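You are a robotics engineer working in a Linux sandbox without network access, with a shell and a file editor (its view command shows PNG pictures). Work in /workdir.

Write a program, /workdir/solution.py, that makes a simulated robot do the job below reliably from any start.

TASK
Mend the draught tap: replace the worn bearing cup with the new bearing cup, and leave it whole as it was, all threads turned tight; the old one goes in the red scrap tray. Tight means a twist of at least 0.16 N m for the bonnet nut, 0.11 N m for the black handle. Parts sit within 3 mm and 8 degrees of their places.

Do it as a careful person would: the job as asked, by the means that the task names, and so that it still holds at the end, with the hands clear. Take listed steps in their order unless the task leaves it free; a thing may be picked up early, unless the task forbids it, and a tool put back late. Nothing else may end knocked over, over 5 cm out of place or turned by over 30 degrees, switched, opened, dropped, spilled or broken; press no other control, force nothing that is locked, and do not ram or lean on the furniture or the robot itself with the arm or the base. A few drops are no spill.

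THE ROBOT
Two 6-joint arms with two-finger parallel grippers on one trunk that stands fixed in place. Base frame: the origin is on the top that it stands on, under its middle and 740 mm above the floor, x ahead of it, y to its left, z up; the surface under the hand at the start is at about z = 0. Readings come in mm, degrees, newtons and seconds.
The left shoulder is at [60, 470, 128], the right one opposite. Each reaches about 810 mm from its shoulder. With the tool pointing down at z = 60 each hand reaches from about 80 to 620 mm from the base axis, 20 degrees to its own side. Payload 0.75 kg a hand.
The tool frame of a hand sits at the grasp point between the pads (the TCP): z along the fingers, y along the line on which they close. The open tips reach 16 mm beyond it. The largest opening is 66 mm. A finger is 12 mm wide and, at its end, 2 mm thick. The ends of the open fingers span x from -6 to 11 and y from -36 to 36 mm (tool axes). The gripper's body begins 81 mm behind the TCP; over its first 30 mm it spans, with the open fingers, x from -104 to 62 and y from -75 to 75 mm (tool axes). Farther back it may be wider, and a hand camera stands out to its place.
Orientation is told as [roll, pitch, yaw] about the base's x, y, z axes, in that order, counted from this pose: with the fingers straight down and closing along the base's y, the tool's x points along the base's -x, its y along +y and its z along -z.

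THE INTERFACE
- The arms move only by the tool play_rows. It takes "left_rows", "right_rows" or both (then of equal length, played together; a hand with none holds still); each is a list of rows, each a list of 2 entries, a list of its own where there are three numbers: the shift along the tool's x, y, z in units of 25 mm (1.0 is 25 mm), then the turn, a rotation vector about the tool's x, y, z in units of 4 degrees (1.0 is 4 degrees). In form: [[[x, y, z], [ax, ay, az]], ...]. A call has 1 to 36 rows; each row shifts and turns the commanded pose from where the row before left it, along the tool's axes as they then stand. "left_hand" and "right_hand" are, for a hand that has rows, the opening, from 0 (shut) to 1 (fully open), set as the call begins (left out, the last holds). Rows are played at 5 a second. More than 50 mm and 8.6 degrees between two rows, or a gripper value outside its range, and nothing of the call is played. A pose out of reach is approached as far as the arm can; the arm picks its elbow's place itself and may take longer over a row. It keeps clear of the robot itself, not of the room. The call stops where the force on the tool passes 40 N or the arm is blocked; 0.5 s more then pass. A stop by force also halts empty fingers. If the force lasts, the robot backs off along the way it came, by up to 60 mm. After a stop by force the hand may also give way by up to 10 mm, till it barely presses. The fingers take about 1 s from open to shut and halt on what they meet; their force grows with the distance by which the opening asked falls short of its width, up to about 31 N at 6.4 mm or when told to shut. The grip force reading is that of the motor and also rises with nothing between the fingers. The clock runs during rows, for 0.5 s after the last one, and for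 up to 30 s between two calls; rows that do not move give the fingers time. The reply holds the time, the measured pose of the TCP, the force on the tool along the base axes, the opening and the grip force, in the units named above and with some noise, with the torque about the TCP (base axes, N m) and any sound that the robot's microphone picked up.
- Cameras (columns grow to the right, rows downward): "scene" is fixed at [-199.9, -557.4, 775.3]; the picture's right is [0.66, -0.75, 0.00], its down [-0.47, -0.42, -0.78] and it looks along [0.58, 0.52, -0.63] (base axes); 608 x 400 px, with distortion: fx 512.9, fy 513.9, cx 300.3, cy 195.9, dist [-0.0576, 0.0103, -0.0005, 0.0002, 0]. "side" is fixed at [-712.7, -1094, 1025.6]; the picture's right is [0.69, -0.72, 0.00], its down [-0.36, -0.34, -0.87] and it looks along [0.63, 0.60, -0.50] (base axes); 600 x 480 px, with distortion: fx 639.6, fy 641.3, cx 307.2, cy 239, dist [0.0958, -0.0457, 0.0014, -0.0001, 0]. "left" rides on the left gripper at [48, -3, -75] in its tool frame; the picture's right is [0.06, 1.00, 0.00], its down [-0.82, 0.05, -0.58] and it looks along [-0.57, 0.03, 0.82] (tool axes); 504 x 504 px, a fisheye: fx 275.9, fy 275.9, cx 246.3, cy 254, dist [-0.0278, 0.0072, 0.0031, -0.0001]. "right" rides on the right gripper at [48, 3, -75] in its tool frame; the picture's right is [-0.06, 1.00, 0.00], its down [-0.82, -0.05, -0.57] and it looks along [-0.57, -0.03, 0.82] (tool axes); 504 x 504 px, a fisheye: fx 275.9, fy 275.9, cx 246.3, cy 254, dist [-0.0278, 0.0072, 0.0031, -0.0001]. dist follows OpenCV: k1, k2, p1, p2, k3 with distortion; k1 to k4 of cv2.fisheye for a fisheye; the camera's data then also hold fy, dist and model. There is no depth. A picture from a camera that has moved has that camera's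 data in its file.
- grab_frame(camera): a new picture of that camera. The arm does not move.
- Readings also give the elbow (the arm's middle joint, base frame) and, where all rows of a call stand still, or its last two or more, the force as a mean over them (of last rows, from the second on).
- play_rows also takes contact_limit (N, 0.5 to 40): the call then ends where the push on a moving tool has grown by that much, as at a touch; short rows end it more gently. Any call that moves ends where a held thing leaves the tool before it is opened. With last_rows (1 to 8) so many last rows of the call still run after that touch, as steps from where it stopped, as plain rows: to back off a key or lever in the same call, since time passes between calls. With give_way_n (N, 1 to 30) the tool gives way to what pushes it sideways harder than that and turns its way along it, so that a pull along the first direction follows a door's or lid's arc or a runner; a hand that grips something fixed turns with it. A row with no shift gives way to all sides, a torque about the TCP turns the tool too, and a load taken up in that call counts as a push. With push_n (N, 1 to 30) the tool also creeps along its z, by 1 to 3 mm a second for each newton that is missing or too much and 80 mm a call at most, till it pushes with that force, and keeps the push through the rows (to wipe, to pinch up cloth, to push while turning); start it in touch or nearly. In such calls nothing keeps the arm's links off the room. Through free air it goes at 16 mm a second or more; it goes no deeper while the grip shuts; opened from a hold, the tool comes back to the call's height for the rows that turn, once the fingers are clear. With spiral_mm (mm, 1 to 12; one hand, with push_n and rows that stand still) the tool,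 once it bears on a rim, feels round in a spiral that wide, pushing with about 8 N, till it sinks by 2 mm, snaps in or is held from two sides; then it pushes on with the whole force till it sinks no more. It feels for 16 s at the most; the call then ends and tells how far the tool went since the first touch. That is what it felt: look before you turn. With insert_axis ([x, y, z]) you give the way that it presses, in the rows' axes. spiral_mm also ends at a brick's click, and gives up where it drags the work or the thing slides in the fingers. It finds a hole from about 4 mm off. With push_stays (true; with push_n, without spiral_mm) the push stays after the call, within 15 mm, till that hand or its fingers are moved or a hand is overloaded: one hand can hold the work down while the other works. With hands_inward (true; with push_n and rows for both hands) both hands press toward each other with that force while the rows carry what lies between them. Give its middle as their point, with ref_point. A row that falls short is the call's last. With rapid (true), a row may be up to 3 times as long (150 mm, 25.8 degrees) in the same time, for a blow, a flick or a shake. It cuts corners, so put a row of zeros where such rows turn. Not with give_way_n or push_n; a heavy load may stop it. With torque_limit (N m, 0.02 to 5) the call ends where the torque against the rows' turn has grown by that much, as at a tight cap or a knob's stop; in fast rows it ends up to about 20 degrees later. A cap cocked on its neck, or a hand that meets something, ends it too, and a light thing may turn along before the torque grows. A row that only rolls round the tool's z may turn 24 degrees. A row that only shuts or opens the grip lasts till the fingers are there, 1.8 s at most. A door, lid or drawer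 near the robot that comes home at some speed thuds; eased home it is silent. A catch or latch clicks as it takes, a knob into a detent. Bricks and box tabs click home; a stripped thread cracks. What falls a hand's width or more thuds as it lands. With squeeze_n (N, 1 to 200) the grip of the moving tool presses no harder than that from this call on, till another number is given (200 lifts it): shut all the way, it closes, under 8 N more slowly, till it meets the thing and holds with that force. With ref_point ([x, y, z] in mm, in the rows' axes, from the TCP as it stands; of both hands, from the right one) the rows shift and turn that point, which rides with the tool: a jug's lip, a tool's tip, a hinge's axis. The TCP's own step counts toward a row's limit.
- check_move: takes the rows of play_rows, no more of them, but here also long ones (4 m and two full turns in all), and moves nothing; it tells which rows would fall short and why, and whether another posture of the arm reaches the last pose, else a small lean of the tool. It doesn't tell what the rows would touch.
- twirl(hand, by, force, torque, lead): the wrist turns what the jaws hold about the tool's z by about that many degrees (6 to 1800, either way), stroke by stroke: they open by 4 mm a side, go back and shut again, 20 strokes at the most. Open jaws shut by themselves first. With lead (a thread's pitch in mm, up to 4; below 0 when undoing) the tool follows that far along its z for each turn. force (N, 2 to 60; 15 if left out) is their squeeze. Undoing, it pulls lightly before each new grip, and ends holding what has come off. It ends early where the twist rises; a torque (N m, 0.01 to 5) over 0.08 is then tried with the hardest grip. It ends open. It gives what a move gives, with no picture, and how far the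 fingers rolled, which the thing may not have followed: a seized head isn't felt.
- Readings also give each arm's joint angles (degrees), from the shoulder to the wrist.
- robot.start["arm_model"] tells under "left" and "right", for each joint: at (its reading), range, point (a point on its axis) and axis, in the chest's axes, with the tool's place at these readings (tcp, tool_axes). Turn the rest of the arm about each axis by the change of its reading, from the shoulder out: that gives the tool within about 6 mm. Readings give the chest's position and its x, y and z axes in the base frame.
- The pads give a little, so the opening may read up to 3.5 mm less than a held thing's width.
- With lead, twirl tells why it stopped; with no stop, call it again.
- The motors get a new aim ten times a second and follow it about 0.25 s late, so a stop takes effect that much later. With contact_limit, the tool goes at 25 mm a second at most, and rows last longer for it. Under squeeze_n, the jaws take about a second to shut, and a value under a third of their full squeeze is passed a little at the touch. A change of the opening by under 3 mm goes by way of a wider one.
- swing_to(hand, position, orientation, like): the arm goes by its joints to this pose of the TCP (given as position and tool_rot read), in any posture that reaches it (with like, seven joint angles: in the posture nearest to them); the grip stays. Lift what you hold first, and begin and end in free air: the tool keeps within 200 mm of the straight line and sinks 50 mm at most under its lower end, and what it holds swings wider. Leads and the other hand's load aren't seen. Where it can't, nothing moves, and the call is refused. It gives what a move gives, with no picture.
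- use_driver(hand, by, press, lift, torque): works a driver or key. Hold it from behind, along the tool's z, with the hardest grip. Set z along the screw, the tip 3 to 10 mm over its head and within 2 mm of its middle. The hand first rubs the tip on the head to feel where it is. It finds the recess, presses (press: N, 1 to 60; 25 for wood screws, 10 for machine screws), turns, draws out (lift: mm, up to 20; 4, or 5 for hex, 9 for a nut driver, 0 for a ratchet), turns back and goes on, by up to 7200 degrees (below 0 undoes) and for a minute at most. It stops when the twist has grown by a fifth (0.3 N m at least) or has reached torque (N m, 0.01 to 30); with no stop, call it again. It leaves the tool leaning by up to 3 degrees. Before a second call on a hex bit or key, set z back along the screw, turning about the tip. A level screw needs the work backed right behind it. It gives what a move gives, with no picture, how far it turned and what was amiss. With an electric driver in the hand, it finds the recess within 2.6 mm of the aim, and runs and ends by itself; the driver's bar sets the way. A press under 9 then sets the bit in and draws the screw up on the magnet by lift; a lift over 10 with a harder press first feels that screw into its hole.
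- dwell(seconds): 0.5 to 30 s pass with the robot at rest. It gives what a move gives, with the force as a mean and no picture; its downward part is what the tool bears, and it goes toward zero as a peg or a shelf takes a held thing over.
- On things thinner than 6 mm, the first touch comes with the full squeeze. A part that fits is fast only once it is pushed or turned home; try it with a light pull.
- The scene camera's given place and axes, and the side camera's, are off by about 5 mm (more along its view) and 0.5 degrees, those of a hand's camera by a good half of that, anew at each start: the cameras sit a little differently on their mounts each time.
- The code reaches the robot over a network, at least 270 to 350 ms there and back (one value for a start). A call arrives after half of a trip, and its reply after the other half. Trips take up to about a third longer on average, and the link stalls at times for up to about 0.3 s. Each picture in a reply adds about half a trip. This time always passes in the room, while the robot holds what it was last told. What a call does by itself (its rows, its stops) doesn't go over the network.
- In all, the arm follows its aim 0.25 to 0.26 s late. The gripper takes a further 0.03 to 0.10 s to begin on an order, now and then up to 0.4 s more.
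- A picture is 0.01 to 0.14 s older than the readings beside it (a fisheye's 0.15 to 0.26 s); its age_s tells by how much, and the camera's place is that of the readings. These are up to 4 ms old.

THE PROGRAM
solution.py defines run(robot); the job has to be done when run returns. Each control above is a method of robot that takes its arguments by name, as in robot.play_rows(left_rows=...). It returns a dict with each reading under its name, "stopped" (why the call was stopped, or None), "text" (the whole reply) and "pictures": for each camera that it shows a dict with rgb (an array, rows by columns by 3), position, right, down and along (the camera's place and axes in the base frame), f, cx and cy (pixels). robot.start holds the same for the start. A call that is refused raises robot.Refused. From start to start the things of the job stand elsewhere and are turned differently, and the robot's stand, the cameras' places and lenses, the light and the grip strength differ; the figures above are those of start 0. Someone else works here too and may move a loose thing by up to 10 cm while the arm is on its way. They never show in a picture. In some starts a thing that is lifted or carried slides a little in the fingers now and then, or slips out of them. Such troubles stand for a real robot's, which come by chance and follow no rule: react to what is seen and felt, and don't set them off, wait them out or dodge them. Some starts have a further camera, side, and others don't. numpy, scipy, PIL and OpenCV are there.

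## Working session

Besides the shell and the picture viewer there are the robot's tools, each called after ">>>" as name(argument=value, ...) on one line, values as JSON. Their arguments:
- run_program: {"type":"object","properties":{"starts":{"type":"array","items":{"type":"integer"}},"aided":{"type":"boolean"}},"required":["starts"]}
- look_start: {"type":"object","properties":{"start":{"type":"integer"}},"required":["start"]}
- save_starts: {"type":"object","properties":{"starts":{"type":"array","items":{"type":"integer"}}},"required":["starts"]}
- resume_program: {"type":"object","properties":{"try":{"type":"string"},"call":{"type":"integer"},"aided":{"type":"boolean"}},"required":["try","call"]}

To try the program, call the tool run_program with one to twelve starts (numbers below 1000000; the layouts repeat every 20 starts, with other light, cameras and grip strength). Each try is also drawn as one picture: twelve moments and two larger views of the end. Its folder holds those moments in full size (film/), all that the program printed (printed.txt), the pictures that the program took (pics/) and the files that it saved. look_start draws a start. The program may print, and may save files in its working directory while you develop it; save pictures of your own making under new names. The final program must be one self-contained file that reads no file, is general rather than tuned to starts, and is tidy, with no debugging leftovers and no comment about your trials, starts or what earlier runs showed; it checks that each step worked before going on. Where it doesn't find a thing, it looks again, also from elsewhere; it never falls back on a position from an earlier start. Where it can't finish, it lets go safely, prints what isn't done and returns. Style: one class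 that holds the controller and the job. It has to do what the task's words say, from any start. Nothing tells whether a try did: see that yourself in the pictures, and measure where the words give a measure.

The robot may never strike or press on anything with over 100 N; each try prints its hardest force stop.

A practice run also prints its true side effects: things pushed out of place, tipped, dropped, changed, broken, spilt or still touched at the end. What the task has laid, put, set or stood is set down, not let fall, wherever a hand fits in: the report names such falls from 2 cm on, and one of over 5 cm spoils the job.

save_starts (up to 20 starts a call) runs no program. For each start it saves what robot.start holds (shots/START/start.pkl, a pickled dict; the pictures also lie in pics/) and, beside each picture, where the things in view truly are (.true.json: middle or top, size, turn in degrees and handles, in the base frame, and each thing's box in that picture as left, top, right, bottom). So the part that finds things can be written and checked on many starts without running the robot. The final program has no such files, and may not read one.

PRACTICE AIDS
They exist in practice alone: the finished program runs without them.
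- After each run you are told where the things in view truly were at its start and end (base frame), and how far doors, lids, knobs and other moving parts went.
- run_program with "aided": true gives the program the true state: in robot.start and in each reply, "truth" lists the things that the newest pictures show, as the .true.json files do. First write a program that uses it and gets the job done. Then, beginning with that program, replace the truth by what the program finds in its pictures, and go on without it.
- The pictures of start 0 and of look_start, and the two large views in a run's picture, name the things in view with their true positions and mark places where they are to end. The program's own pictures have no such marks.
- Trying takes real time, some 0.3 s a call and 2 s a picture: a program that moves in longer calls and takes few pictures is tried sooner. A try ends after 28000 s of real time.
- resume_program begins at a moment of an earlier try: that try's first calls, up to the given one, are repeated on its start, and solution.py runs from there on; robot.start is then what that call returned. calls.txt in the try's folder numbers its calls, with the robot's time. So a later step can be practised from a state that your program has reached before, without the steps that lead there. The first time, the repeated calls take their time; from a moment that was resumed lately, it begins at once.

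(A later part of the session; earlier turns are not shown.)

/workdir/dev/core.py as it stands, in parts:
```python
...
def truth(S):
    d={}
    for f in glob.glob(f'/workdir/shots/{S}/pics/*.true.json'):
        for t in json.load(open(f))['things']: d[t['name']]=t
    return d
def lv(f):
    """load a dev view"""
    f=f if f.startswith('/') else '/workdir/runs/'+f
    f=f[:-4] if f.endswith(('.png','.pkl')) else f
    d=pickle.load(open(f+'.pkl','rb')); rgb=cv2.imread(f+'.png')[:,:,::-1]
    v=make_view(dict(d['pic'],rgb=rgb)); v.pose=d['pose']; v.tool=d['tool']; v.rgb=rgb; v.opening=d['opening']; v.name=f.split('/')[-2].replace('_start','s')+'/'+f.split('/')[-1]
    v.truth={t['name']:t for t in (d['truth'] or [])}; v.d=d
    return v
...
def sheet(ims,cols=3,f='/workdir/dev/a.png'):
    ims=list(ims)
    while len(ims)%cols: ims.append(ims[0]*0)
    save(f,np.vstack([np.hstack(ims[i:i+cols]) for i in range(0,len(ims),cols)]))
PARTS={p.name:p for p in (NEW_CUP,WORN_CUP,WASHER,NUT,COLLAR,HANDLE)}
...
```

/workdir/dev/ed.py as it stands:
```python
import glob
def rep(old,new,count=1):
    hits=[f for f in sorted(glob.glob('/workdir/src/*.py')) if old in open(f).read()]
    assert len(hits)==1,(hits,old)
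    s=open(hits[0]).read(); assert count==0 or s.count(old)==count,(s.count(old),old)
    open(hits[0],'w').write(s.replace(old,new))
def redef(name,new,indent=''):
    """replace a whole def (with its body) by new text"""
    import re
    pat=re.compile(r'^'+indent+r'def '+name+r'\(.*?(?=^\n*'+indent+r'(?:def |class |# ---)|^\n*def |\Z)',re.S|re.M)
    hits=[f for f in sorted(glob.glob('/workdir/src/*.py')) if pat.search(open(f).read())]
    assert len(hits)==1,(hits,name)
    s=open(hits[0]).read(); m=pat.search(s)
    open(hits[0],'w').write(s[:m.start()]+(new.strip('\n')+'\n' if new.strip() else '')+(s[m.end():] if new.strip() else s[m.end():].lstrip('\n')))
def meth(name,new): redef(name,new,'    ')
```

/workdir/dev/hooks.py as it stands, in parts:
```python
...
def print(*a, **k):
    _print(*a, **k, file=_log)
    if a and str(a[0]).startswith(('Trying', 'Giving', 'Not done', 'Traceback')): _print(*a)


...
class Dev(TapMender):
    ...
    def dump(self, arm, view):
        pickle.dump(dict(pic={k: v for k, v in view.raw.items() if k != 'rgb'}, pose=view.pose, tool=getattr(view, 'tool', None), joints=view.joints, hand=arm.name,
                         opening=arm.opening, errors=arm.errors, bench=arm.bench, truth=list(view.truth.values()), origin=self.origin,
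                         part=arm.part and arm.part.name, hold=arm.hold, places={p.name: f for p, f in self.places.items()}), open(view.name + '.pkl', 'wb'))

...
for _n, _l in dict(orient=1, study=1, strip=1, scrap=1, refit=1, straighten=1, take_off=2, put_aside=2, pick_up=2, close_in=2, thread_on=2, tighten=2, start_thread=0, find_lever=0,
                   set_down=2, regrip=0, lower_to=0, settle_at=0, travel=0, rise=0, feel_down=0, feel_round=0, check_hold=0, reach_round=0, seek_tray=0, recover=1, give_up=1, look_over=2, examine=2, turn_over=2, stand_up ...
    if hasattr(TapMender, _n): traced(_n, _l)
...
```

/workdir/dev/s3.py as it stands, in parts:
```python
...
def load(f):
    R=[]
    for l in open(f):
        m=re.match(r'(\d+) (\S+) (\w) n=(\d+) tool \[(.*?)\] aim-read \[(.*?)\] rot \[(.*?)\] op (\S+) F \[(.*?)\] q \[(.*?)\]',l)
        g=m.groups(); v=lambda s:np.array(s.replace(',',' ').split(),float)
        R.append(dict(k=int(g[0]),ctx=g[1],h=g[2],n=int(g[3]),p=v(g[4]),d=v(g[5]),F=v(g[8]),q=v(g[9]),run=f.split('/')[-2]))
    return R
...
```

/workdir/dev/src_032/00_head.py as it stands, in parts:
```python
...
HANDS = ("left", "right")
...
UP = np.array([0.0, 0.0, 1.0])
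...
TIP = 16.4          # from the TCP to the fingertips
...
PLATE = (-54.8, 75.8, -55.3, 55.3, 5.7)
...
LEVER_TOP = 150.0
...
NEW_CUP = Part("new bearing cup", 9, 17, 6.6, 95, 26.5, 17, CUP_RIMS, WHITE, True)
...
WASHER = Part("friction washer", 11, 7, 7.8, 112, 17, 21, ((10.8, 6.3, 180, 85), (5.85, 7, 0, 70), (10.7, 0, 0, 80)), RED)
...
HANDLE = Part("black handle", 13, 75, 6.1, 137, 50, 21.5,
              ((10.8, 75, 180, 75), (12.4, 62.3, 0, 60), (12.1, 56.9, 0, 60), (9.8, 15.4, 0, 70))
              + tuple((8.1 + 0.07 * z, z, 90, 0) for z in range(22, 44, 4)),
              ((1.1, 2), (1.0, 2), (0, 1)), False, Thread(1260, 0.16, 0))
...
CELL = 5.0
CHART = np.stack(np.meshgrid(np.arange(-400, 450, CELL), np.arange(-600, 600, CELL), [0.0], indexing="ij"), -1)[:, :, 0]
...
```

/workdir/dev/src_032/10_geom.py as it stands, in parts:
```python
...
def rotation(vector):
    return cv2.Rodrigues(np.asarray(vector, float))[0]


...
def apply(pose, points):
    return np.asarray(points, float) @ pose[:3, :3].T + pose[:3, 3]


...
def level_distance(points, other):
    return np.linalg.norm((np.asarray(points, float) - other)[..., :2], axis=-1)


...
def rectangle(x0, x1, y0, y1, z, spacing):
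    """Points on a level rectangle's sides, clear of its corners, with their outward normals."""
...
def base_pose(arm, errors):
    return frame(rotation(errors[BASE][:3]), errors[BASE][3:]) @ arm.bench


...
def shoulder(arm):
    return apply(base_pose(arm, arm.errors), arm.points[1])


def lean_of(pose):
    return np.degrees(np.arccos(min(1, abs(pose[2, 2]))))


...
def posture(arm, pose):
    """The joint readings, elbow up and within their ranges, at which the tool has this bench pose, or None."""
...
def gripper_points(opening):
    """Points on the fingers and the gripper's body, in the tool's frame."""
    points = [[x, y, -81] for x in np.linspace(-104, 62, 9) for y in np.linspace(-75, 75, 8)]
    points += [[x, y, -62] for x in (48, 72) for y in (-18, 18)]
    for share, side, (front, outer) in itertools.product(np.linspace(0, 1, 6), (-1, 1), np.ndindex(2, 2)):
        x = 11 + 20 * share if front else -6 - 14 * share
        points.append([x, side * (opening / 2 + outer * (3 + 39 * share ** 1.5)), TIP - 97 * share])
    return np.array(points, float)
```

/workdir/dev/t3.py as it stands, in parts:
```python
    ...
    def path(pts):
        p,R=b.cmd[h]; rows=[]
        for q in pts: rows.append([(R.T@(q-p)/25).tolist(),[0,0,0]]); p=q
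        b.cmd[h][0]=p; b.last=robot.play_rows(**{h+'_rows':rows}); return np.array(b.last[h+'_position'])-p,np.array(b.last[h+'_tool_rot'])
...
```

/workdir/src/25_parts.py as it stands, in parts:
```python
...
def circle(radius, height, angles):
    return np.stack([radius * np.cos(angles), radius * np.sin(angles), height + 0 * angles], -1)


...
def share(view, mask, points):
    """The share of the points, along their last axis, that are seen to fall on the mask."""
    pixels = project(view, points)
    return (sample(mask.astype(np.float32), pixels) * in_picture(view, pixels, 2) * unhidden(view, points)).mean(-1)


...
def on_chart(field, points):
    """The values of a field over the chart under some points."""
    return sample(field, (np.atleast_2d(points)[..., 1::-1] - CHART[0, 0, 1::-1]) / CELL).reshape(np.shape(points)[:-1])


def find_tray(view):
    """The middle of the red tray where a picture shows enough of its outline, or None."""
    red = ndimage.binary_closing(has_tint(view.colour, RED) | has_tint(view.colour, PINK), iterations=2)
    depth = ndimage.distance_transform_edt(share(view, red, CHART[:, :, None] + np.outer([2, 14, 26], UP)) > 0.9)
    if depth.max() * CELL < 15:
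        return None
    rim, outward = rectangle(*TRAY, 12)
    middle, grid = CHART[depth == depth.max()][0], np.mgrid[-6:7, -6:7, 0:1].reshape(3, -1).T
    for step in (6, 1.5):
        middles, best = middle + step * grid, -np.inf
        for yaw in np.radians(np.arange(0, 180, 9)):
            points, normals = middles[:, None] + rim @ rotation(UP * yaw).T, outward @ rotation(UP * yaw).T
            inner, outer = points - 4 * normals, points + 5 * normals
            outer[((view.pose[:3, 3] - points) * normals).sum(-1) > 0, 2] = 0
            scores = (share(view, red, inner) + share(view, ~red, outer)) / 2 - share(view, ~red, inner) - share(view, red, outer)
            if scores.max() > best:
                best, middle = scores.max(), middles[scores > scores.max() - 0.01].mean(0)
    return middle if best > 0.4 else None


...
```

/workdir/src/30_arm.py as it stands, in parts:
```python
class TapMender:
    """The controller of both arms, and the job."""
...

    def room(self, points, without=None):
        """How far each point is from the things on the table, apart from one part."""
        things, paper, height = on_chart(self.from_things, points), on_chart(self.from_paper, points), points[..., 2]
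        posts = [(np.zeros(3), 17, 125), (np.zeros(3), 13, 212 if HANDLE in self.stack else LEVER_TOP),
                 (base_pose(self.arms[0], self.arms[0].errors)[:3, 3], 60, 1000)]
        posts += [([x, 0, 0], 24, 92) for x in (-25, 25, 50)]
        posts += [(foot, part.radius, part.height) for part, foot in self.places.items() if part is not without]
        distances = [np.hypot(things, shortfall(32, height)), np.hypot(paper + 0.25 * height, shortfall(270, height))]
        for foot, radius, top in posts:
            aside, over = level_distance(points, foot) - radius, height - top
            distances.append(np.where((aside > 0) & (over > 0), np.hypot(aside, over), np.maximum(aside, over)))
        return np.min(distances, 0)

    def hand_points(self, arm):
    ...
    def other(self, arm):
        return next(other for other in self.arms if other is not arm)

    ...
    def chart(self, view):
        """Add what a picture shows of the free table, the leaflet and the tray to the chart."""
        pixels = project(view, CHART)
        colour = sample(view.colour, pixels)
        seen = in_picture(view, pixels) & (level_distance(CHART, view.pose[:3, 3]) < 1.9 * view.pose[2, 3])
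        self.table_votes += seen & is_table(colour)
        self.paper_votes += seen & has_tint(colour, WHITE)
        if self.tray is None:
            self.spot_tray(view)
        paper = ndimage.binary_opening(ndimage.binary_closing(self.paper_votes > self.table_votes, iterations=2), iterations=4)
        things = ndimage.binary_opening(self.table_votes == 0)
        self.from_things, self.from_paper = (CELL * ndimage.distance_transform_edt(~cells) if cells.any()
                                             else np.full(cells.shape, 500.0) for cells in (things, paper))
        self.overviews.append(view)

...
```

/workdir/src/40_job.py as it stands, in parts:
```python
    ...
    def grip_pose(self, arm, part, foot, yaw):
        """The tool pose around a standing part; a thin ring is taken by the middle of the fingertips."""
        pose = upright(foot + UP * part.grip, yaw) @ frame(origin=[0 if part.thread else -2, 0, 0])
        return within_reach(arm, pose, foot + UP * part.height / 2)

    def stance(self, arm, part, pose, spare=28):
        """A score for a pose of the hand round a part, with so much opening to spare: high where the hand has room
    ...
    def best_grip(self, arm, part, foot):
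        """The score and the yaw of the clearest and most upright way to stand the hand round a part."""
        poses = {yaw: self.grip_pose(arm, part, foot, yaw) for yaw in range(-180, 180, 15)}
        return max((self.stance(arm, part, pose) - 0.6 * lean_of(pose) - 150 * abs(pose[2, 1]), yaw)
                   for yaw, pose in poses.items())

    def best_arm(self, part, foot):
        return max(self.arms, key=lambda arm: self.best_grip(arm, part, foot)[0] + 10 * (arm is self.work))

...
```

View /workdir/dev/a.png

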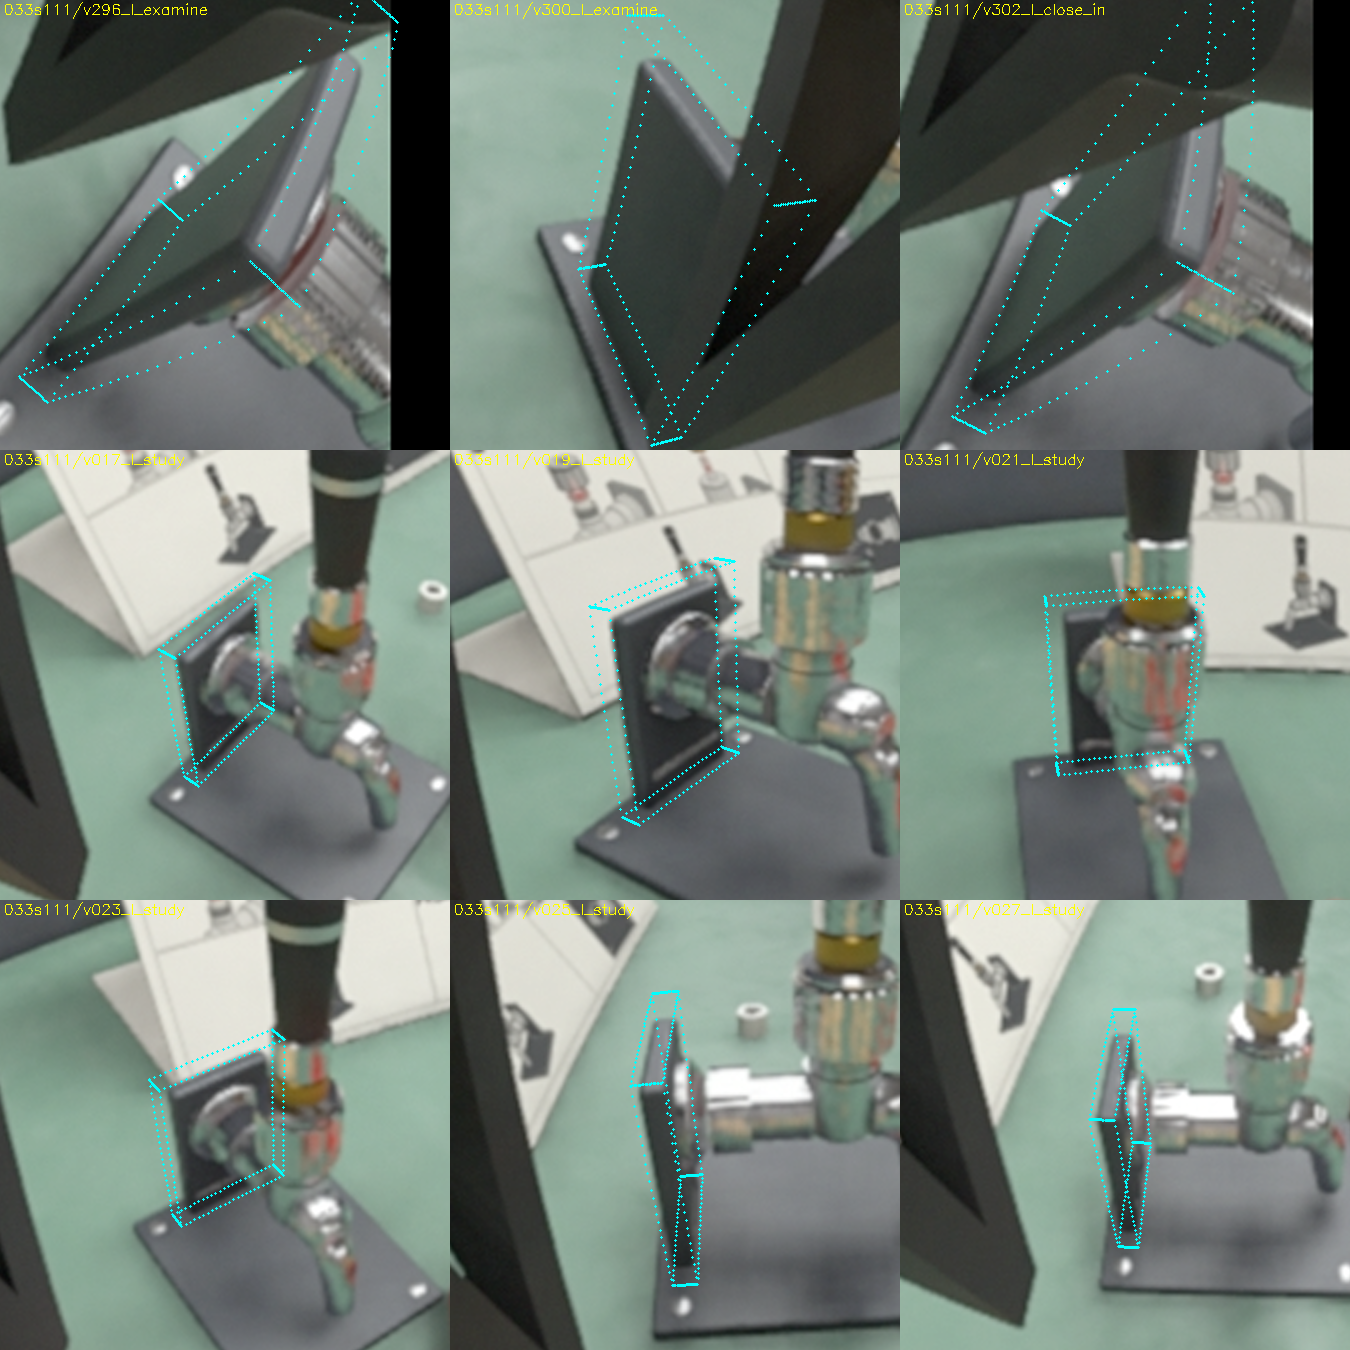

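```bash
cd /workdir; cat > dev/state.py <<'EOF'
"""rebuild a mender's state from a dev run"""
import sys; sys.path.insert(0,'/workdir/dev')
from core import *
for f in sorted(glob.glob('/workdir/src/[3-4]*.py'))[:1]: exec(compile(''.join(open(g).read() for g in sorted(glob.glob('/workdir/src/[3-4]*.py'))),'job','exec'))
def state(run,upto):
    st=pickle.load(open(sorted(glob.glob('/workdir/shots/*/start.pkl'))[0],'rb'))
    m=TapMender(SimpleNamespace(start=st))
    fs=sorted(glob.glob(f'/workdir/runs/{run}/v*.pkl'),key=lambda f:int(f.split('/v')[-1].split('_')[0]))
    for f in fs:
        if int(f.split('/v')[-1].split('_')[0])>upto: break
        d=pickle.load(open(f,'rb')); arm=m.arms[HANDS.index(d['hand'])]
        arm.errors,arm.bench,arm.joints,arm.oriented=d['errors'],d['bench'],d['joints'],True
        if 'study' in f or 'seek_tray' in f: m.chart(lv(f))
        m.places={PARTS[k]:v for k,v in d['places'].items()}
        m.truth={**getattr(m,'truth',{}),**{t['name']:t for t in d['truth']}}; m.origin=d['origin']
    m.work=min(m.arms,key=lambda arm: level_distance(shoulder(arm),0))
    return m
def true_room(m,P):
    t=m.truth['leaflet']; c=np.r_[np.array(t['centre'][:2])-m.origin,0]
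    L=(P-c)@rotation(UP*np.radians(t['yaw']))
    a=np.arctan2(96.5,265)
    face=(np.abs(L[:,1])-96.5)*np.cos(a)+L[:,2]*np.sin(a); side=np.abs(L[:,0])-210
    leaf=np.where((face>0)&(side>0),np.hypot(face,side),np.maximum(face,side))
    def box(lo,hi):
        d=np.maximum(np.array(lo)-P,P-np.array(hi)); return np.where((d>0).any(1),np.linalg.norm(np.maximum(d,0),axis=1),d.max(1))
    return leaf.min(),box([58,-28,0],[66,28,94]).min(),box([-5,-5,0],[5,5,150]).min()
def dense(opening):
    pts=[[x,y,z] for x in np.linspace(-104,62,30) for y in np.linspace(-75,75,30) for z in (-81,-111)]
    pts+=[[x,y,-62] for x in (48,60,72) for y in (-18,-9,0,9,18)]
    for s in np.linspace(0,1,30):
        for u in np.linspace(0,1,8):
            for side in (-1,1):
                for o in (0,.5,1): pts.append([(11+20*s)*u+(-6-14*s)*(1-u),side*(opening/2+o*(3+39*s**1.5)),TIP-97*s])
    return np.array(pts)
EOF
cat > /tmp/c2.py <<'EOF'
import sys; sys.path.insert(0,'/workdir/dev')
from state import *
m=state('033_start111',302); m.stack={NEW_CUP}
foot=np.array([126,42,0.])
for arm in m.arms:
    print(arm.name, m.best_grip(arm,WASHER,foot))
    for yaw in range(-180,180,15):
        pose=m.grip_pose(arm,WASHER,foot,yaw)
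        s=m.stance(arm,WASHER,pose)
        if np.isfinite(s): print(yaw,'score %.1f'%s,'lean %.0f'%lean_of(pose),'side %.2f'%pose[2,1],np.array(true_room(m,apply(pose,dense(50)))),np.array(true_room(m,apply(pose,dense(36)))))
EOF
python3 /tmp/c2.py
```

```text
left (np.float64(11.527759693227189), -60)
-180 score 6.6 lean 0 side 0.00 [-0.1  4.  15. ] [-0.1  4.  15. ]
-165 score 7.9 lean 0 side 0.00 [ 4.14  4.   20.54] [ 4.14  4.   20.54]
-150 score 8.4 lean 0 side 0.00 [11.85  4.   17.29] [11.85  4.   17.29]
-135 score -0.0 lean 0 side 0.00 [13.78  4.    5.72] [13.78  4.    5.72]
-120 score 1.1 lean 0 side 0.00 [9.86 4.   6.36] [9.86 4.   6.36]
-105 score 10.0 lean 0 side 0.00 [ 0.76  4.   29.72] [ 0.76  4.   29.72]
-90 score 10.1 lean 0 side 0.00 [-16.68  -3.04  46.  ] [-16.68   2.02  46.  ]
-75 score 9.4 lean 0 side 0.00 [-19.82  -0.84  51.47] [-19.82   4.    51.47]
-60 score 11.5 lean 0 side 0.00 [-12.84  -1.45  48.37] [-12.84   2.75  48.37]
-45 score 9.5 lean 0 side 0.00 [-10.16  -3.09  36.73] [-10.16   0.26  36.73]
-30 score 8.5 lean 0 side 0.00 [-14.72   2.99  31.6 ] [-14.72   4.    31.6 ]
-15 score 10.9 lean 0 side 0.00 [-24.49   4.    44.75] [-24.49   4.    44.75]
0 score 5.1 lean 0 side 0.00 [-8.51  2.   54.42] [-8.51  2.   54.42]
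15 score -5.6 lean 0 side 0.00 [ 4.2  -2.96 56.63] [ 4.2  -2.96 56.63]
30 score 2.8 lean 0 side 0.00 [11.87 -2.88 54.31] [11.87 -2.88 54.31]
45 score -6.4 lean 0 side 0.00 [13.8  -2.23 51.72] [13.8  -2.23 51.72]
60 score 5.5 lean 0 side 0.00 [ 9.88  4.   34.45] [ 9.88  4.   34.45]
75 score 7.8 lean 0 side 0.00 [ 0.72  3.64 33.03] [ 0.72  1.69 33.03]
90 score 3.6 lean 0 side 0.00 [ 5.61 -3.04 46.  ] [ 5.61  2.02 46.  ]
105 score 5.4 lean 0 side 0.00 [17.31 -0.94 51.48] [17.31  3.94 51.48]
120 score 6.2 lean 0 side 0.00 [13.51 -1.63 48.36] [13.51  2.58 48.36]
150 score 5.9 lean 0 side 0.00 [14.43  4.   17.73] [14.43  4.   17.73]
165 score -11.0 lean 0 side 0.00 [14.74  4.   -0.8 ] [14.74  4.   -0.8 ]
right (np.float64(-30.004001216240667), 45)
-180 score -15.5 lean 23 side -0.31 [11.98 -3.95 -4.36] [11.98 -3.95 -4.36]
-165 score -16.8 lean 22 side -0.23 [ 1.25 -3.77 -3.62] [ 1.25 -3.77 -3.62]
-150 score -15.7 lean 22 side -0.15 [-0.56 -3.86 -3.53] [-0.56 -3.86 -3.53]
-120 score -15.4 lean 22 side 0.05 [14.5  -3.87  1.25] [14.5  -3.82  1.25]
-105 score -18.9 lean 22 side 0.15 [13.6  -4.   13.31] [13.6  -3.66 13.31]
-90 score -19.1 lean 22 side 0.23 [-7.39 -4.   19.22] [-7.39 -4.   19.22]
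-75 score -17.1 lean 23 side 0.31 [-22.88  -3.94  15.84] [-22.88  -3.94  15.84]
-60 score -17.6 lean 23 side 0.36 [-22.21  -4.     7.69] [-22.21  -3.86   7.69]
-45 score -20.4 lean 23 side 0.39 [-14.87  -3.78  -0.86] [-14.87  -3.71  -0.86]
-30 score -18.1 lean 23 side 0.39 [-10.39  -3.91  15.67] [-10.39  -3.89  15.67]
-15 score -9.7 lean 23 side 0.37 [-12.42  -3.97  27.46] [-12.42  -3.97  27.46]
0 score -13.4 lean 23 side 0.32 [-25.91  -3.94  32.61] [-25.91  -3.94  32.61]
15 score -9.0 lean 23 side 0.24 [-16.84  -3.85  29.28] [-16.84  -3.85  29.28]
30 score -13.2 lean 23 side 0.15 [-0.61 -3.93 20.43] [-0.61 -3.93 20.43]
45 score -8.1 lean 23 side 0.05 [ 9.57 -4.    6.73] [ 9.57 -4.    6.73]
60 score -10.0 lean 23 side -0.05 [14.83 -3.91  1.89] [14.83 -3.91  1.89]
75 score -18.3 lean 23 side -0.15 [14.17 -4.   12.79] [14.17 -3.99 12.79]
90 score -18.2 lean 23 side -0.24 [ 3.09 -3.93 18.19] [ 3.09 -3.97 18.19]
105 score -14.1 lean 23 side -0.32 [-2.86 -3.98 15.12] [-2.86 -3.91 15.12]
120 score -16.8 lean 23 side -0.37 [12.42 -3.92  6.94] [12.42 -3.92  6.94]
135 score -17.4 lean 23 side -0.39 [ 9.4  -3.8  -3.85] [ 9.4  -3.8  -3.85]
150 score -18.7 lean 23 side -0.39 [11.6  -3.66 -3.84] [11.6  -3.79 -3.84]
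165 score -15.4 lean 23 side -0.36 [ 9.6  -3.92 -4.6 ] [ 9.6  -3.92 -4.6 ]
```

```bash
cd /workdir; cat > dev/g2.py <<'EOF'
import sys; sys.path.insert(0,'/workdir/dev')
from state import *
rng=np.random.default_rng(0)
out=[]
def true_all(m,P):
    leaf,back,lever=true_room(m,P)
    body=np.maximum(np.hypot(np.maximum(np.abs(P[:,0]-5)-45,0),P[:,1])-16,P[:,2]-95).min()
    return leaf,back,lever,body
for run in sys.argv[2:]:
    m=state(run,150); m.stack={NEW_CUP}; m.places={}
    k=0
    while k<14:
        foot=np.r_[rng.uniform(-110,190),rng.uniform(-170,170),0]
        if -75<foot[0]<96 and abs(foot[1])<75: continue
        if level_distance(foot,0)>200 or on_chart(m.from_things,foot)<18: continue
        lf=true_room(m,foot[None])[0]
        if lf<25 or (lf>110 and level_distance(foot,0)>125): continue
        k+=1
        for part in (WASHER,):
            arm=m.best_arm(part,foot); s,yaw=m.best_grip(arm,part,foot)
            pose=m.grip_pose(arm,part,foot,yaw); g=true_all(m,apply(pose,dense(50)))
            best=max(min(true_all(m,apply(m.grip_pose(a,part,foot,y),dense(50)))) for a in m.arms for y in range(-180,180,30) if posture(a,m.grip_pose(a,part,foot,y)) is not None)
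            out.append((run,foot,arm.name,yaw,s,np.array(g),best,lean_of(pose)))
pickle.dump(out,open(sys.argv[1],'wb'))
g=np.array([min(o[5]) for o in out]); b=np.array([o[6] for o in out])
print(len(g),'hit',(g<0).sum(),'<3',(g<3).sum(),'<8',(g<8).sum(),'| best possible hit',(b<0).sum(),'<3',(b<3).sum(),'<8',(b<8).sum())
for o in out:
    if min(o[5])<2: print(o[0],o[1].round(),o[2],o[3],'%.1f'%o[4],o[5].round(),'best %.0f lean %.0f'%(o[6],o[7]))
EOF
time python3 dev/g2.py /tmp/old.pkl 033_start100 033_start101 033_start103 033_start106 033_start108 033_start111 033_start113 033_start114
```

```text
112 hit 53 <3 63 <8 90 | best possible hit 28 <3 39 <8 79
033_start100 [72. 78.  0.] right 105 1.2 [171.   1.   9.   3.] best 3 lean 0
033_start100 [ 109. -110.    0.] right 30 28.7 [-2. 18. 68. 34.] best 18 lean 0
033_start100 [ 97. -38.   0.] right 135 0.8 [74.  4. -3.  3.] best 2 lean 0
033_start100 [170. -48.   0.] right 75 34.8 [-1. 31. 96. 38.] best 18 lean 0
033_start100 [126. -89.   0.] right -45 25.0 [-7. 15. 75. 30.] best 9 lean 0
033_start100 [-83.  27.   0.] right -165 -2.0 [236.  64.   7.  -7.] best -3 lean 0
033_start100 [117.  -1.   0.] right 45 1.8 [85. -4. 18.  3.] best 3 lean 0
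033_start101 [14. 80.  0.] right 90 -5.9 [144.   4.   5.  -6.] best -1 lean 0
033_start101 [ 34. -91.   0.] right -45 7.0 [75. -1. 21.  3.] best 5 lean 0
033_start101 [117.   4.   0.] right 45 6.4 [19. -3. 20.  3.] best 3 lean 0
033_start101 [180.  21.   0.] right 90 30.0 [-14.  39. 100.  39.] best -0 lean 0
033_start101 [156. -93.   0.] right 30 28.9 [-42.  27.  82.  43.] best 8 lean 0
033_start101 [133.  21.   0.] right 60 11.3 [30.  0. 33.  3.] best 3 lean 0
033_start101 [178. -44.   0.] right 0 27.9 [-41.  42. 105.  47.] best -4 lean 0
033_start101 [ 144. -121.    0.] right 75 30.4 [-4. 25. 90. 32.] best 20 lean 0
033_start103 [-86.  52.   0.] left 150 -22.7 [174.  75.  24. -15.] best 3 lean 0
033_start103 [123. -65.   0.] left -45 10.5 [-55.   0.  60.  12.] best -27 lean 0
033_start103 [  47. -140.    0.] right 15 18.0 [-50.  28.  66.  43.] best -6 lean 0
033_start103 [40. 83.  0.] left 60 -34.8 [108.   4.  15.  -3.] best -0 lean 0
033_start103 [-84. -36.   0.] left -150 -34.7 [110.  67.  14. -15.] best 2 lean 0
033_start103 [152.  -9.   0.] left -30 14.2 [-19.   7.  70.  17.] best 16 lean 0
033_start103 [  39. -114.    0.] left -75 -4.3 [-22.  17.  45.  26.] best 2 lean 0
033_start103 [103. -13.   0.] left 0 -23.4 [ 19.   1.  28. -12.] best -2 lean 0
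033_start103 [-82.  27.   0.] left 165 -35.9 [156.  68.  10. -16.] best -3 lean 0
033_start106 [103.  98.   0.] right 60 24.9 [-6. 10. 63. 26.] best 3 lean 0
033_start106 [41. 86.  0.] right 45 5.9 [29. -2. 19.  3.] best 3 lean 0
033_start106 [ 95. 110.   0.] right 90 30.3 [ 1. 16. 48. 32.] best 12 lean 0
033_start106 [108. -75.   0.] right 30 10.2 [-56.  -1.  37.   3.] best -9 lean 0
033_start106 [ 99. -58.   0.] right 90 10.3 [-22.   4.  19.   3.] best -8 lean 0
033_start106 [ -7. -89.   0.] right -105 1.2 [79. 16. 12.  0.] best 3 lean 0
033_start108 [ 33. -83.   0.] right -45 3.3 [-6. -3. 15.  3.] best 2 lean 0
033_start108 [83. 77.  0.] right 105 8.4 [-13.   4.  19.   3.] best 1 lean 0
033_start108 [-85. -50.   0.] right -180 9.5 [153.  73.  20.   2.] best 3 lean 0
033_start108 [146. 110.   0.] right 60 29.7 [-25.  42. 101.  57.] best -11 lean 0
033_start108 [141.  88.   0.] right -45 25.9 [-47.  21.  80.  35.] best -19 lean 0
033_start108 [ 48. -93.   0.] right -30 7.4 [-22.   0.  22.   3.] best 3 lean 0
033_start108 [92. 89.  0.] right 90 11.9 [-9.  4. 26. 13.] best 3 lean 0
033_start108 [-77.  42.   0.] right -180 4.3 [147.  65.  12.  -6.] best -2 lean 0
033_start111 [127.  36.   0.] right 75 11.7 [-1. -2. 34.  3.] best 3 lean 0
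033_start111 [  55. -105.    0.] right -60 12.3 [ 1.  4. 42. 17.] best 4 lean 0
033_start111 [-22. -76.   0.] right 120 -4.7 [101.  18.  -3.   3.] best -3 lean 0
033_start111 [105.  -5.   0.] right 150 -3.2 [ 5.  4. -4.  3.] best -3 lean 0
033_start111 [ 107. -120.    0.] right 15 28.1 [-51.  25.  63.  39.] best -2 lean 0
033_start111 [-26.  78.   0.] right 90 0.1 [135.  10.   4.  -8.] best -2 lean 0
033_start113 [149. -78.   0.] right -15 27.3 [-40.  24.  89.  40.] best 0 lean 0
033_start113 [-85.  28.   0.] right -165 -0.0 [221.  65.   9.  -6.] best -4 lean 0
033_start113 [-85. -60.   0.] right 135 11.1 [204.  52.  21.  -4.] best 3 lean 0
033_start113 [159. -14.   0.] right 15 18.9 [-50.  19.  82.  23.] best 1 lean 0
033_start113 [117.  -5.   0.] right -45 2.5 [-15.  -3.  19.   3.] best 3 lean 0
033_start113 [157. -80.   0.] right -15 27.3 [-48.  32.  97.  46.] best -3 lean 0
033_start113 [96. 29.  0.] right -180 -5.7 [53.  4. -3.  3.] best -3 lean 0
033_start113 [ 115. -114.    0.] right 45 29.2 [-16.  21.  80.  36.] best 27 lean 0
033_start114 [165.  86.   0.] right 75 30.4 [-26.  22.  83.  38.] best -7 lean 0
033_start114 [-37.  79.   0.] right 135 -5.6 [138.  36.  12.   1.] best -1 lean 0
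033_start114 [132. -17.   0.] right 165 9.1 [-16.   4.  20.   3.] best -11 lean 0
033_start114 [ 127. -106.    0.] right 15 23.4 [-55.  17.  63.  32.] best -1 lean 0
033_start114 [124.  -8.   0.] right 30 8.4 [-56.  -1.  37.   3.] best -6 lean 0
033_start114 [  4. -87.   0.] right -105 -0.7 [95. 12. 10. -1.] best 3 lean 0
033_start114 [ 90. -95.   0.] right 30 11.9 [-26.   4.  46.  11.] best 4 lean 0
033_start114 [-10. -86.   0.] right -120 0.4 [101.  19.  12.   1.] best 3 lean 0
033_start114 [108.  -8.   0.] right 150 -2.2 [-1.  4. -2.  3.] best -2 lean 0
real	1m57.657s
user	1m56.947s
sys	0m0.290s
```

```bash
cd /workdir; python3 - <<'EOF'
s=open('dev/state.py').read()
s=s.replace("    m.work=min(","    for a in m.arms:\n        if np.allclose(a.bench,np.eye(4)): a.bench=base_pose(m.other(a),m.other(a).errors)\n    m.work=min(")
open('dev/state.py','w').write(s)
EOF
cat > /tmp/c3.py <<'EOF'
import sys; sys.path.insert(0,'/workdir/dev')
from state import *
ims=[]
for run in ['033_start100','033_start101','033_start103','033_start106','033_start108','033_start111','033_start113','033_start114']:
    im=cv2.imread(f'/workdir/runs/{run}/chart.png')[:,:,::-1].copy()
    m=state(run,30)
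    t=m.truth['leaflet']; c=np.r_[np.array(t['centre'][:2])-m.origin,0]
    P=c+rectangle(-210,210,-96.5,96.5,0,6)[0]@rotation(UP*np.radians(t['yaw'])).T
    im[(im[...,2]==0)]=255
    for p in list(P)+list(rectangle(*PLATE,6)[0]):
        i,j=(p[:2]-CHART[0,0,:2])/CELL
        cv2.circle(im,(int(im.shape[1]-1-(j*3+1)),int(im.shape[0]-1-(i*3+1))),1,(255,0,0),-1)
    cv2.putText(im,run,(3,14),0,0.5,(255,255,0),1); ims.append(cv2.resize(im,None,fx=0.66,fy=0.66,interpolation=cv2.INTER_AREA))
sheet(ims)
EOF
python3 /tmp/c3.py; python3 dev/g2.py /tmp/old.pkl 033_start100 033_start101 033_start103 033_start106 033_start108 033_start111 033_start113 033_start114 | head -1
```

```text
112 hit 53 <3 64 <8 92 | best possible hit 30 <3 40 <8 79
```

View /workdir/dev/a.png

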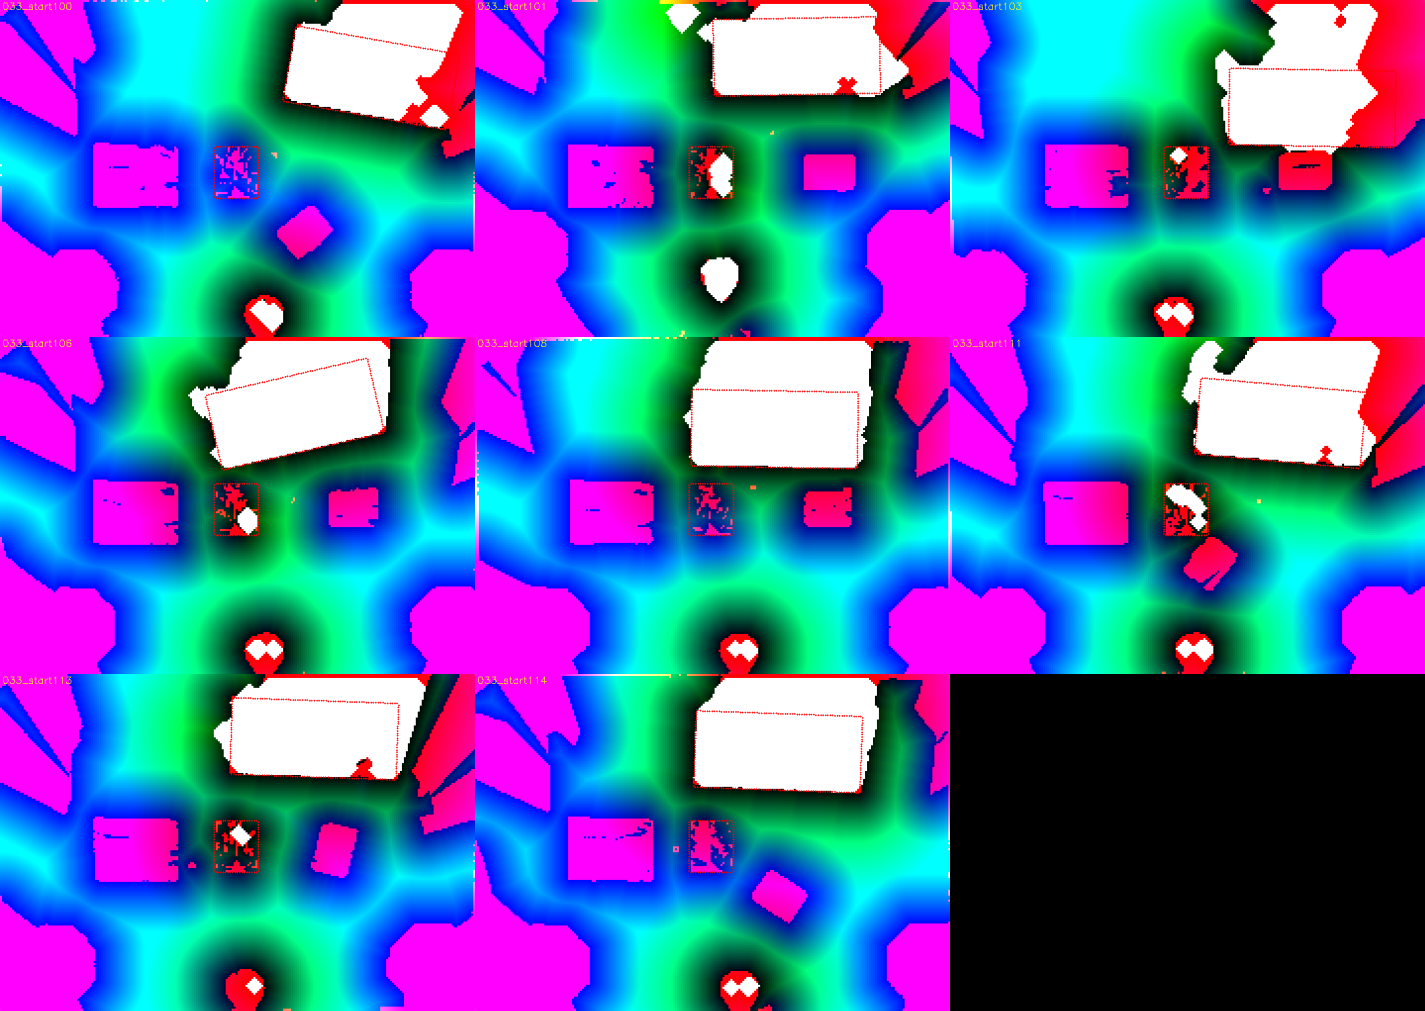

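```bash
cd /workdir/dev; cat > /tmp/e2.py <<'EOF'
from ed import *
meth('room','''
    def room(self, points, without=None):
        """How far each point is from the things on the table, apart from one part. The leaflet leans away from the robot."""
        base, height = base_pose(self.arms[0], self.arms[0].errors), points[..., 2]
        posts = [(np.zeros(3), 17, 125), (np.zeros(3), 13, 212 if HANDLE in self.stack else LEVER_TOP), (base[:3, 3], 60, 1000)]
        posts += [([x, 0, 0], 22, 92) for x in (-27, 25, 42)] + [([62, y, 0], 6, 94) for y in range(-24, 25, 8)]
        posts += [(foot, part.radius, part.height) for part, foot in self.places.items() if part is not without]
        solids = [(level_distance(points, foot) - radius, top) for foot, radius, top in posts]
        solids += [(on_chart(self.from_things, points), 32),
                   (on_chart(self.from_paper, points - 0.33 * height[..., None] * base[:3, 0]), 270)]
        return np.min([np.where((aside > 0) & (height > top), np.hypot(aside, height - top), np.maximum(aside, height - top))
                       for aside, top in solids], 0)
''')
rep('''        paper = ndimage.binary_opening(ndimage.binary_closing(self.paper_votes > self.table_votes, iterations=2), iterations=4)
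        things = ndimage.binary_opening(self.table_votes == 0)
        self.from_things, self.from_paper = (CELL * ndimage.distance_transform_edt(~cells) if cells.any()
                                             else np.full(cells.shape, 500.0) for cells in (things, paper))
''','''        white = ndimage.binary_closing((self.paper_votes > self.table_votes) & (level_distance(CHART, 0) > 85), iterations=2)
        paper = ndimage.binary_dilation(ndimage.binary_opening(white, iterations=4), iterations=3, mask=white)
        self.from_things = distance_to(ndimage.binary_opening(self.table_votes == 0))
        self.from_paper = distance_to(paper) - distance_to(~paper)
''')
rep('''def find_tray(view):''','''def distance_to(cells):
    """A field over the chart: how far it is to the nearest of some cells."""
    return CELL * ndimage.distance_transform_edt(~cells) if cells.any() else np.full(cells.shape, 500.0)


def find_tray(view):''')
rep('''    depth = ndimage.distance_transform_edt(share(view, red, CHART[:, :, None] + np.outer([2, 14, 26], UP)) > 0.9)
    if depth.max() * CELL < 15:''','''    depth = distance_to(share(view, red, CHART[:, :, None] + np.outer([2, 14, 26], UP)) <= 0.9)
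    if depth.max() < 15:''')
rep('''    for share, side, (front, outer) in itertools.product(np.linspace(0, 1, 6), (-1, 1), np.ndindex(2, 2)):
        x = 11 + 20 * share if front else -6 - 14 * share
        points.append([x, side * (opening / 2 + outer * (3 + 39 * share ** 1.5)), TIP - 97 * share])
''','''    for up, side, outer in itertools.product(np.linspace(0, 1, 9), (-1, 1), (0, 1)):
        y = side * (opening / 2 + outer * (3 + 39 * up ** 1.5))
        points += [[x, y, TIP - 97 * up] for x in np.linspace(-6 - 14 * up, 11 + 20 * up, 2 + 2 * outer)]
''')
EOF
PYTHONPATH=. python3 /tmp/e2.py; cd ..; time python3 dev/g2.py /tmp/new.pkl 033_start100 033_start101 033_start103 033_start106 033_start108 033_start111 033_start113 033_start114
```

```text
112 hit 39 <3 52 <8 78 | best possible hit 30 <3 40 <8 79
033_start100 [-83.  27.   0.] left -165 -2.0 [236.  64.   7.  -7.] best -3 lean 0
033_start100 [117.  -1.   0.] left -30 2.7 [47. -3. 35. -1.] best 3 lean 0
033_start101 [14. 80.  0.] left -75 -3.9 [118.   4.  -3.   3.] best -1 lean 0
033_start101 [117.   4.   0.] left -30 6.6 [ 6. -2. 33.  3.] best 3 lean 0
033_start101 [180.  21.   0.] left 120 4.5 [-4. 21. 84. 32.] best -0 lean 0
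033_start101 [133.  21.   0.] left -30 9.2 [ 1.  4. 40.  3.] best 3 lean 0
033_start101 [178. -44.   0.] left 150 -24.1 [-8. -4. 50.  1.] best -4 lean 7
033_start101 [-107.  -46.    0.] left -90 11.3 [255.  90.  27.   2.] best 3 lean 0
033_start103 [123. -65.   0.] right 105 -19.5 [-25.   4.  21.   3.] best -15 lean 0
033_start103 [  47. -140.    0.] right 90 -9.0 [-6.  7. 29. 18.] best -4 lean 0
033_start103 [40. 83.  0.] right 45 -7.3 [106.  -4.   5.  -7.] best -0 lean 7
033_start103 [-84. -36.   0.] right -180 0.5 [128.  72.  15.   2.] best 2 lean 0
033_start103 [  39. -114.    0.] right -90 2.3 [ 1. 16. 43. 28.] best 2 lean 0
033_start103 [103. -13.   0.] right 15 -5.6 [19. -1. 28. -7.] best -2 lean 0
033_start103 [-82.  27.   0.] right 150 -2.8 [156.  61.   8. -16.] best -3 lean 0
033_start106 [103.  98.   0.] left 30 10.8 [-4.  8. 63. 19.] best -1 lean 0
033_start106 [41. 86.  0.] left -45 2.3 [-1.  4.  8.  3.] best 3 lean 0
033_start106 [108. -75.   0.] left 150 -27.5 [-24.  -4.   4. -12.] best -9 lean 7
033_start106 [ 99. -58.   0.] left -75 -13.3 [-5. -2.  9. -3.] best -4 lean 3
033_start106 [ -7. -89.   0.] left -75 6.3 [94.  6. 12.  0.] best 3 lean 0
033_start108 [ 33. -83.   0.] left -60 1.3 [ 2.  4. 12. -3.] best 2 lean 0
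033_start108 [-40.  85.   0.] left -75 -2.6 [91.  4. -3.  3.] best 3 lean 0
033_start108 [83. 77.  0.] left -105 -1.0 [ 3.  4. -4.  3.] best 1 lean 0
033_start108 [-85. -50.   0.] left -180 7.9 [153.  73.  20.   2.] best 3 lean 0
033_start108 [146. 110.   0.] left 30 -5.8 [-13.  42. 104.  58.] best -11 lean 0
033_start108 [141.  88.   0.] left 120 -17.4 [-24.  20.  84.  32.] best -23 lean 0
033_start108 [ 48. -93.   0.] left 0 2.4 [-1. -0. 12.  2.] best 3 lean 0
033_start108 [92. 89.  0.] left 60 7.3 [ 2. -2. 48. 11.] best 3 lean 0
033_start108 [-77.  42.   0.] left -180 4.3 [147.  65.  12.  -6.] best -2 lean 0
033_start111 [-22. -76.   0.] left 135 -11.4 [102.  16.  -4.  -1.] best -3 lean 0
033_start111 [105.  -5.   0.] left 165 -11.3 [10.  2. -4. -1.] best -4 lean 2
033_start111 [ 107. -120.    0.] right -180 -4.4 [-6. 17. 40. 29.] best -2 lean 0
033_start111 [-26.  78.   0.] left -90 -2.8 [128.  10.  -3.   3.] best -2 lean 0
033_start113 [149. -78.   0.] right -165 -2.1 [ 2.  3. 36. 12.] best 3 lean 3
033_start113 [-85.  28.   0.] left -165 -0.0 [221.  65.   9.  -6.] best -4 lean 0
033_start113 [-85. -60.   0.] left -180 8.2 [220.  74.  20.   1.] best 3 lean 0
033_start113 [159. -14.   0.] left 120 -24.9 [-1. -4. 42. -9.] best 1 lean 14
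033_start113 [117.  -5.   0.] left -45 -7.1 [-4. -4.  7. -4.] best -4 lean 6
033_start113 [157. -80.   0.] right 90 -12.4 [-1. 10. 69. 10.] best -1 lean 5
033_start113 [96. 29.  0.] left -180 -5.8 [53.  4. -3.  3.] best -3 lean 0
033_start114 [ 97. -49.   0.] left 90 -3.4 [21.  2. 15.  0.] best 0 lean 2
033_start114 [165.  86.   0.] left 105 -7.9 [-10.  35. 100.  42.] best -13 lean 0
033_start114 [-37.  79.   0.] left 75 -11.7 [151.  31.   1.  -9.] best -1 lean 0
033_start114 [132. -17.   0.] left -180 -12.1 [-12.   2.  19.   0.] best -8 lean 2
033_start114 [ 127. -106.    0.] right -180 -18.5 [-9.  8. 32. 19.] best -1 lean 3
033_start114 [124.  -8.   0.] left -180 -0.3 [-7.  4. 13.  3.] best -6 lean 0
033_start114 [  4. -87.   0.] left -75 3.4 [80.  4. 10. -1.] best 3 lean 0
033_start114 [-10. -86.   0.] left -120 5.2 [101.  19.  12.   1.] best 3 lean 0
033_start114 [108.  -8.   0.] left 150 -5.6 [-1.  4. -2.  3.] best -2 lean 0
real	1m55.682s
user	1m55.546s
sys	0m0.252s
```

```bash
cd /workdir; cat > /tmp/c4.py <<'EOF'
import sys; sys.path.insert(0,'/workdir/dev')
from state import *
import re
for d in sorted(glob.glob('/workdir/runs/0[23]*')):
    if not os.path.exists(d+'/log.txt') or d.split('/')[-1]<'024': continue
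    L=open(d+'/log.txt').read()
    seen=set()
    for m_ in re.finditer(r'find (.*?) near \[(.*?)\] -> (None|\[.*?\]) true \[(.*?)\]',L):
        a=np.array(m_[2].split(),float); t=np.array(m_[4].split(),float)
        if level_distance(a,t)>20 and t[2]<1 and (m_[1]) not in seen:
            seen.add(m_[1])
            T={}
            for f in sorted(glob.glob(d+'/v0*.pkl')):
                p=pickle.load(open(f,'rb')); T.update({x['name']:x for x in p['truth']})
            if 'leaflet' not in T: continue
            m=SimpleNamespace(truth=T,origin=p['origin'])
            pl=np.linalg.norm(np.maximum(np.maximum(np.array([-55,-55])-t[:2],t[:2]-[76,55]),0))
            print(d.split('/')[-1],m_[1],a[:2].round(),t[:2],'moved %.0f plate %.0f leaflet %.0f'%(level_distance(a,t),pl,true_room(m,t[None])[0]),'DROP' if 'left the fingers' in L else '')
EOF
python3 /tmp/c4.py
```

```text
024_start4 friction washer [114. 106.] [150.  20.] moved 93 plate 74 leaflet 93 
028_start42 new bearing cup [-152. -106.] [-214. -122.] moved 64 plate 173 leaflet 372 DROP
029_start57 friction washer [-201.  128.] [-244.   84.] moved 62 plate 191 leaflet 446 
029_start59 new bearing cup [-142. -112.] [-221. -110.] moved 79 plate 175 leaflet 381 
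029_start66 worn bearing cup [-154. -130.] [ -90. -141.] moved 65 plate 93 leaflet 221 
030_start64 friction washer [131. 123.] [128.  23.] moved 100 plate 52 leaflet 106 DROP
030_start67 bonnet nut [-145.  -36.] [-199.  -74.] moved 66 plate 145 leaflet 314 
031_start73 bonnet nut [-200.  118.] [-256.   90.] moved 62 plate 204 leaflet 429 
031_start88 bonnet nut [-144.  -33.] [-187.   -6.] moved 51 plate 132 leaflet 289 
031_start96 friction washer [-135.  173.] [-142.  237.] moved 64 plate 202 leaflet 365 
032_start80 new bearing cup [ 56. -95.] [ -23. -115.] moved 82 plate 60 leaflet 199 
032_start82 new bearing cup [  49. -146.] [  99. -217.] moved 87 plate 164 leaflet 65 
032_start83 friction washer [-144. -144.] [ -86. -203.] moved 83 plate 151 leaflet 155 
032_start86 bonnet nut [-194.  124.] [-164.  169.] moved 54 plate 158 leaflet 295 
033_start101 new bearing cup [ 114. -150.] [ 170. -175.] moved 62 plate 152 leaflet 35 
033_start103 new bearing cup [ -35. -202.] [-100. -191.] moved 66 plate 143 leaflet 169 
033_start111 friction washer [138. 130.] [125.  42.] moved 89 plate 49 leaflet 67 
033_start114 brass collar [-145.   38.] [-197.  123.] moved 100 plate 157 leaflet 345 
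```

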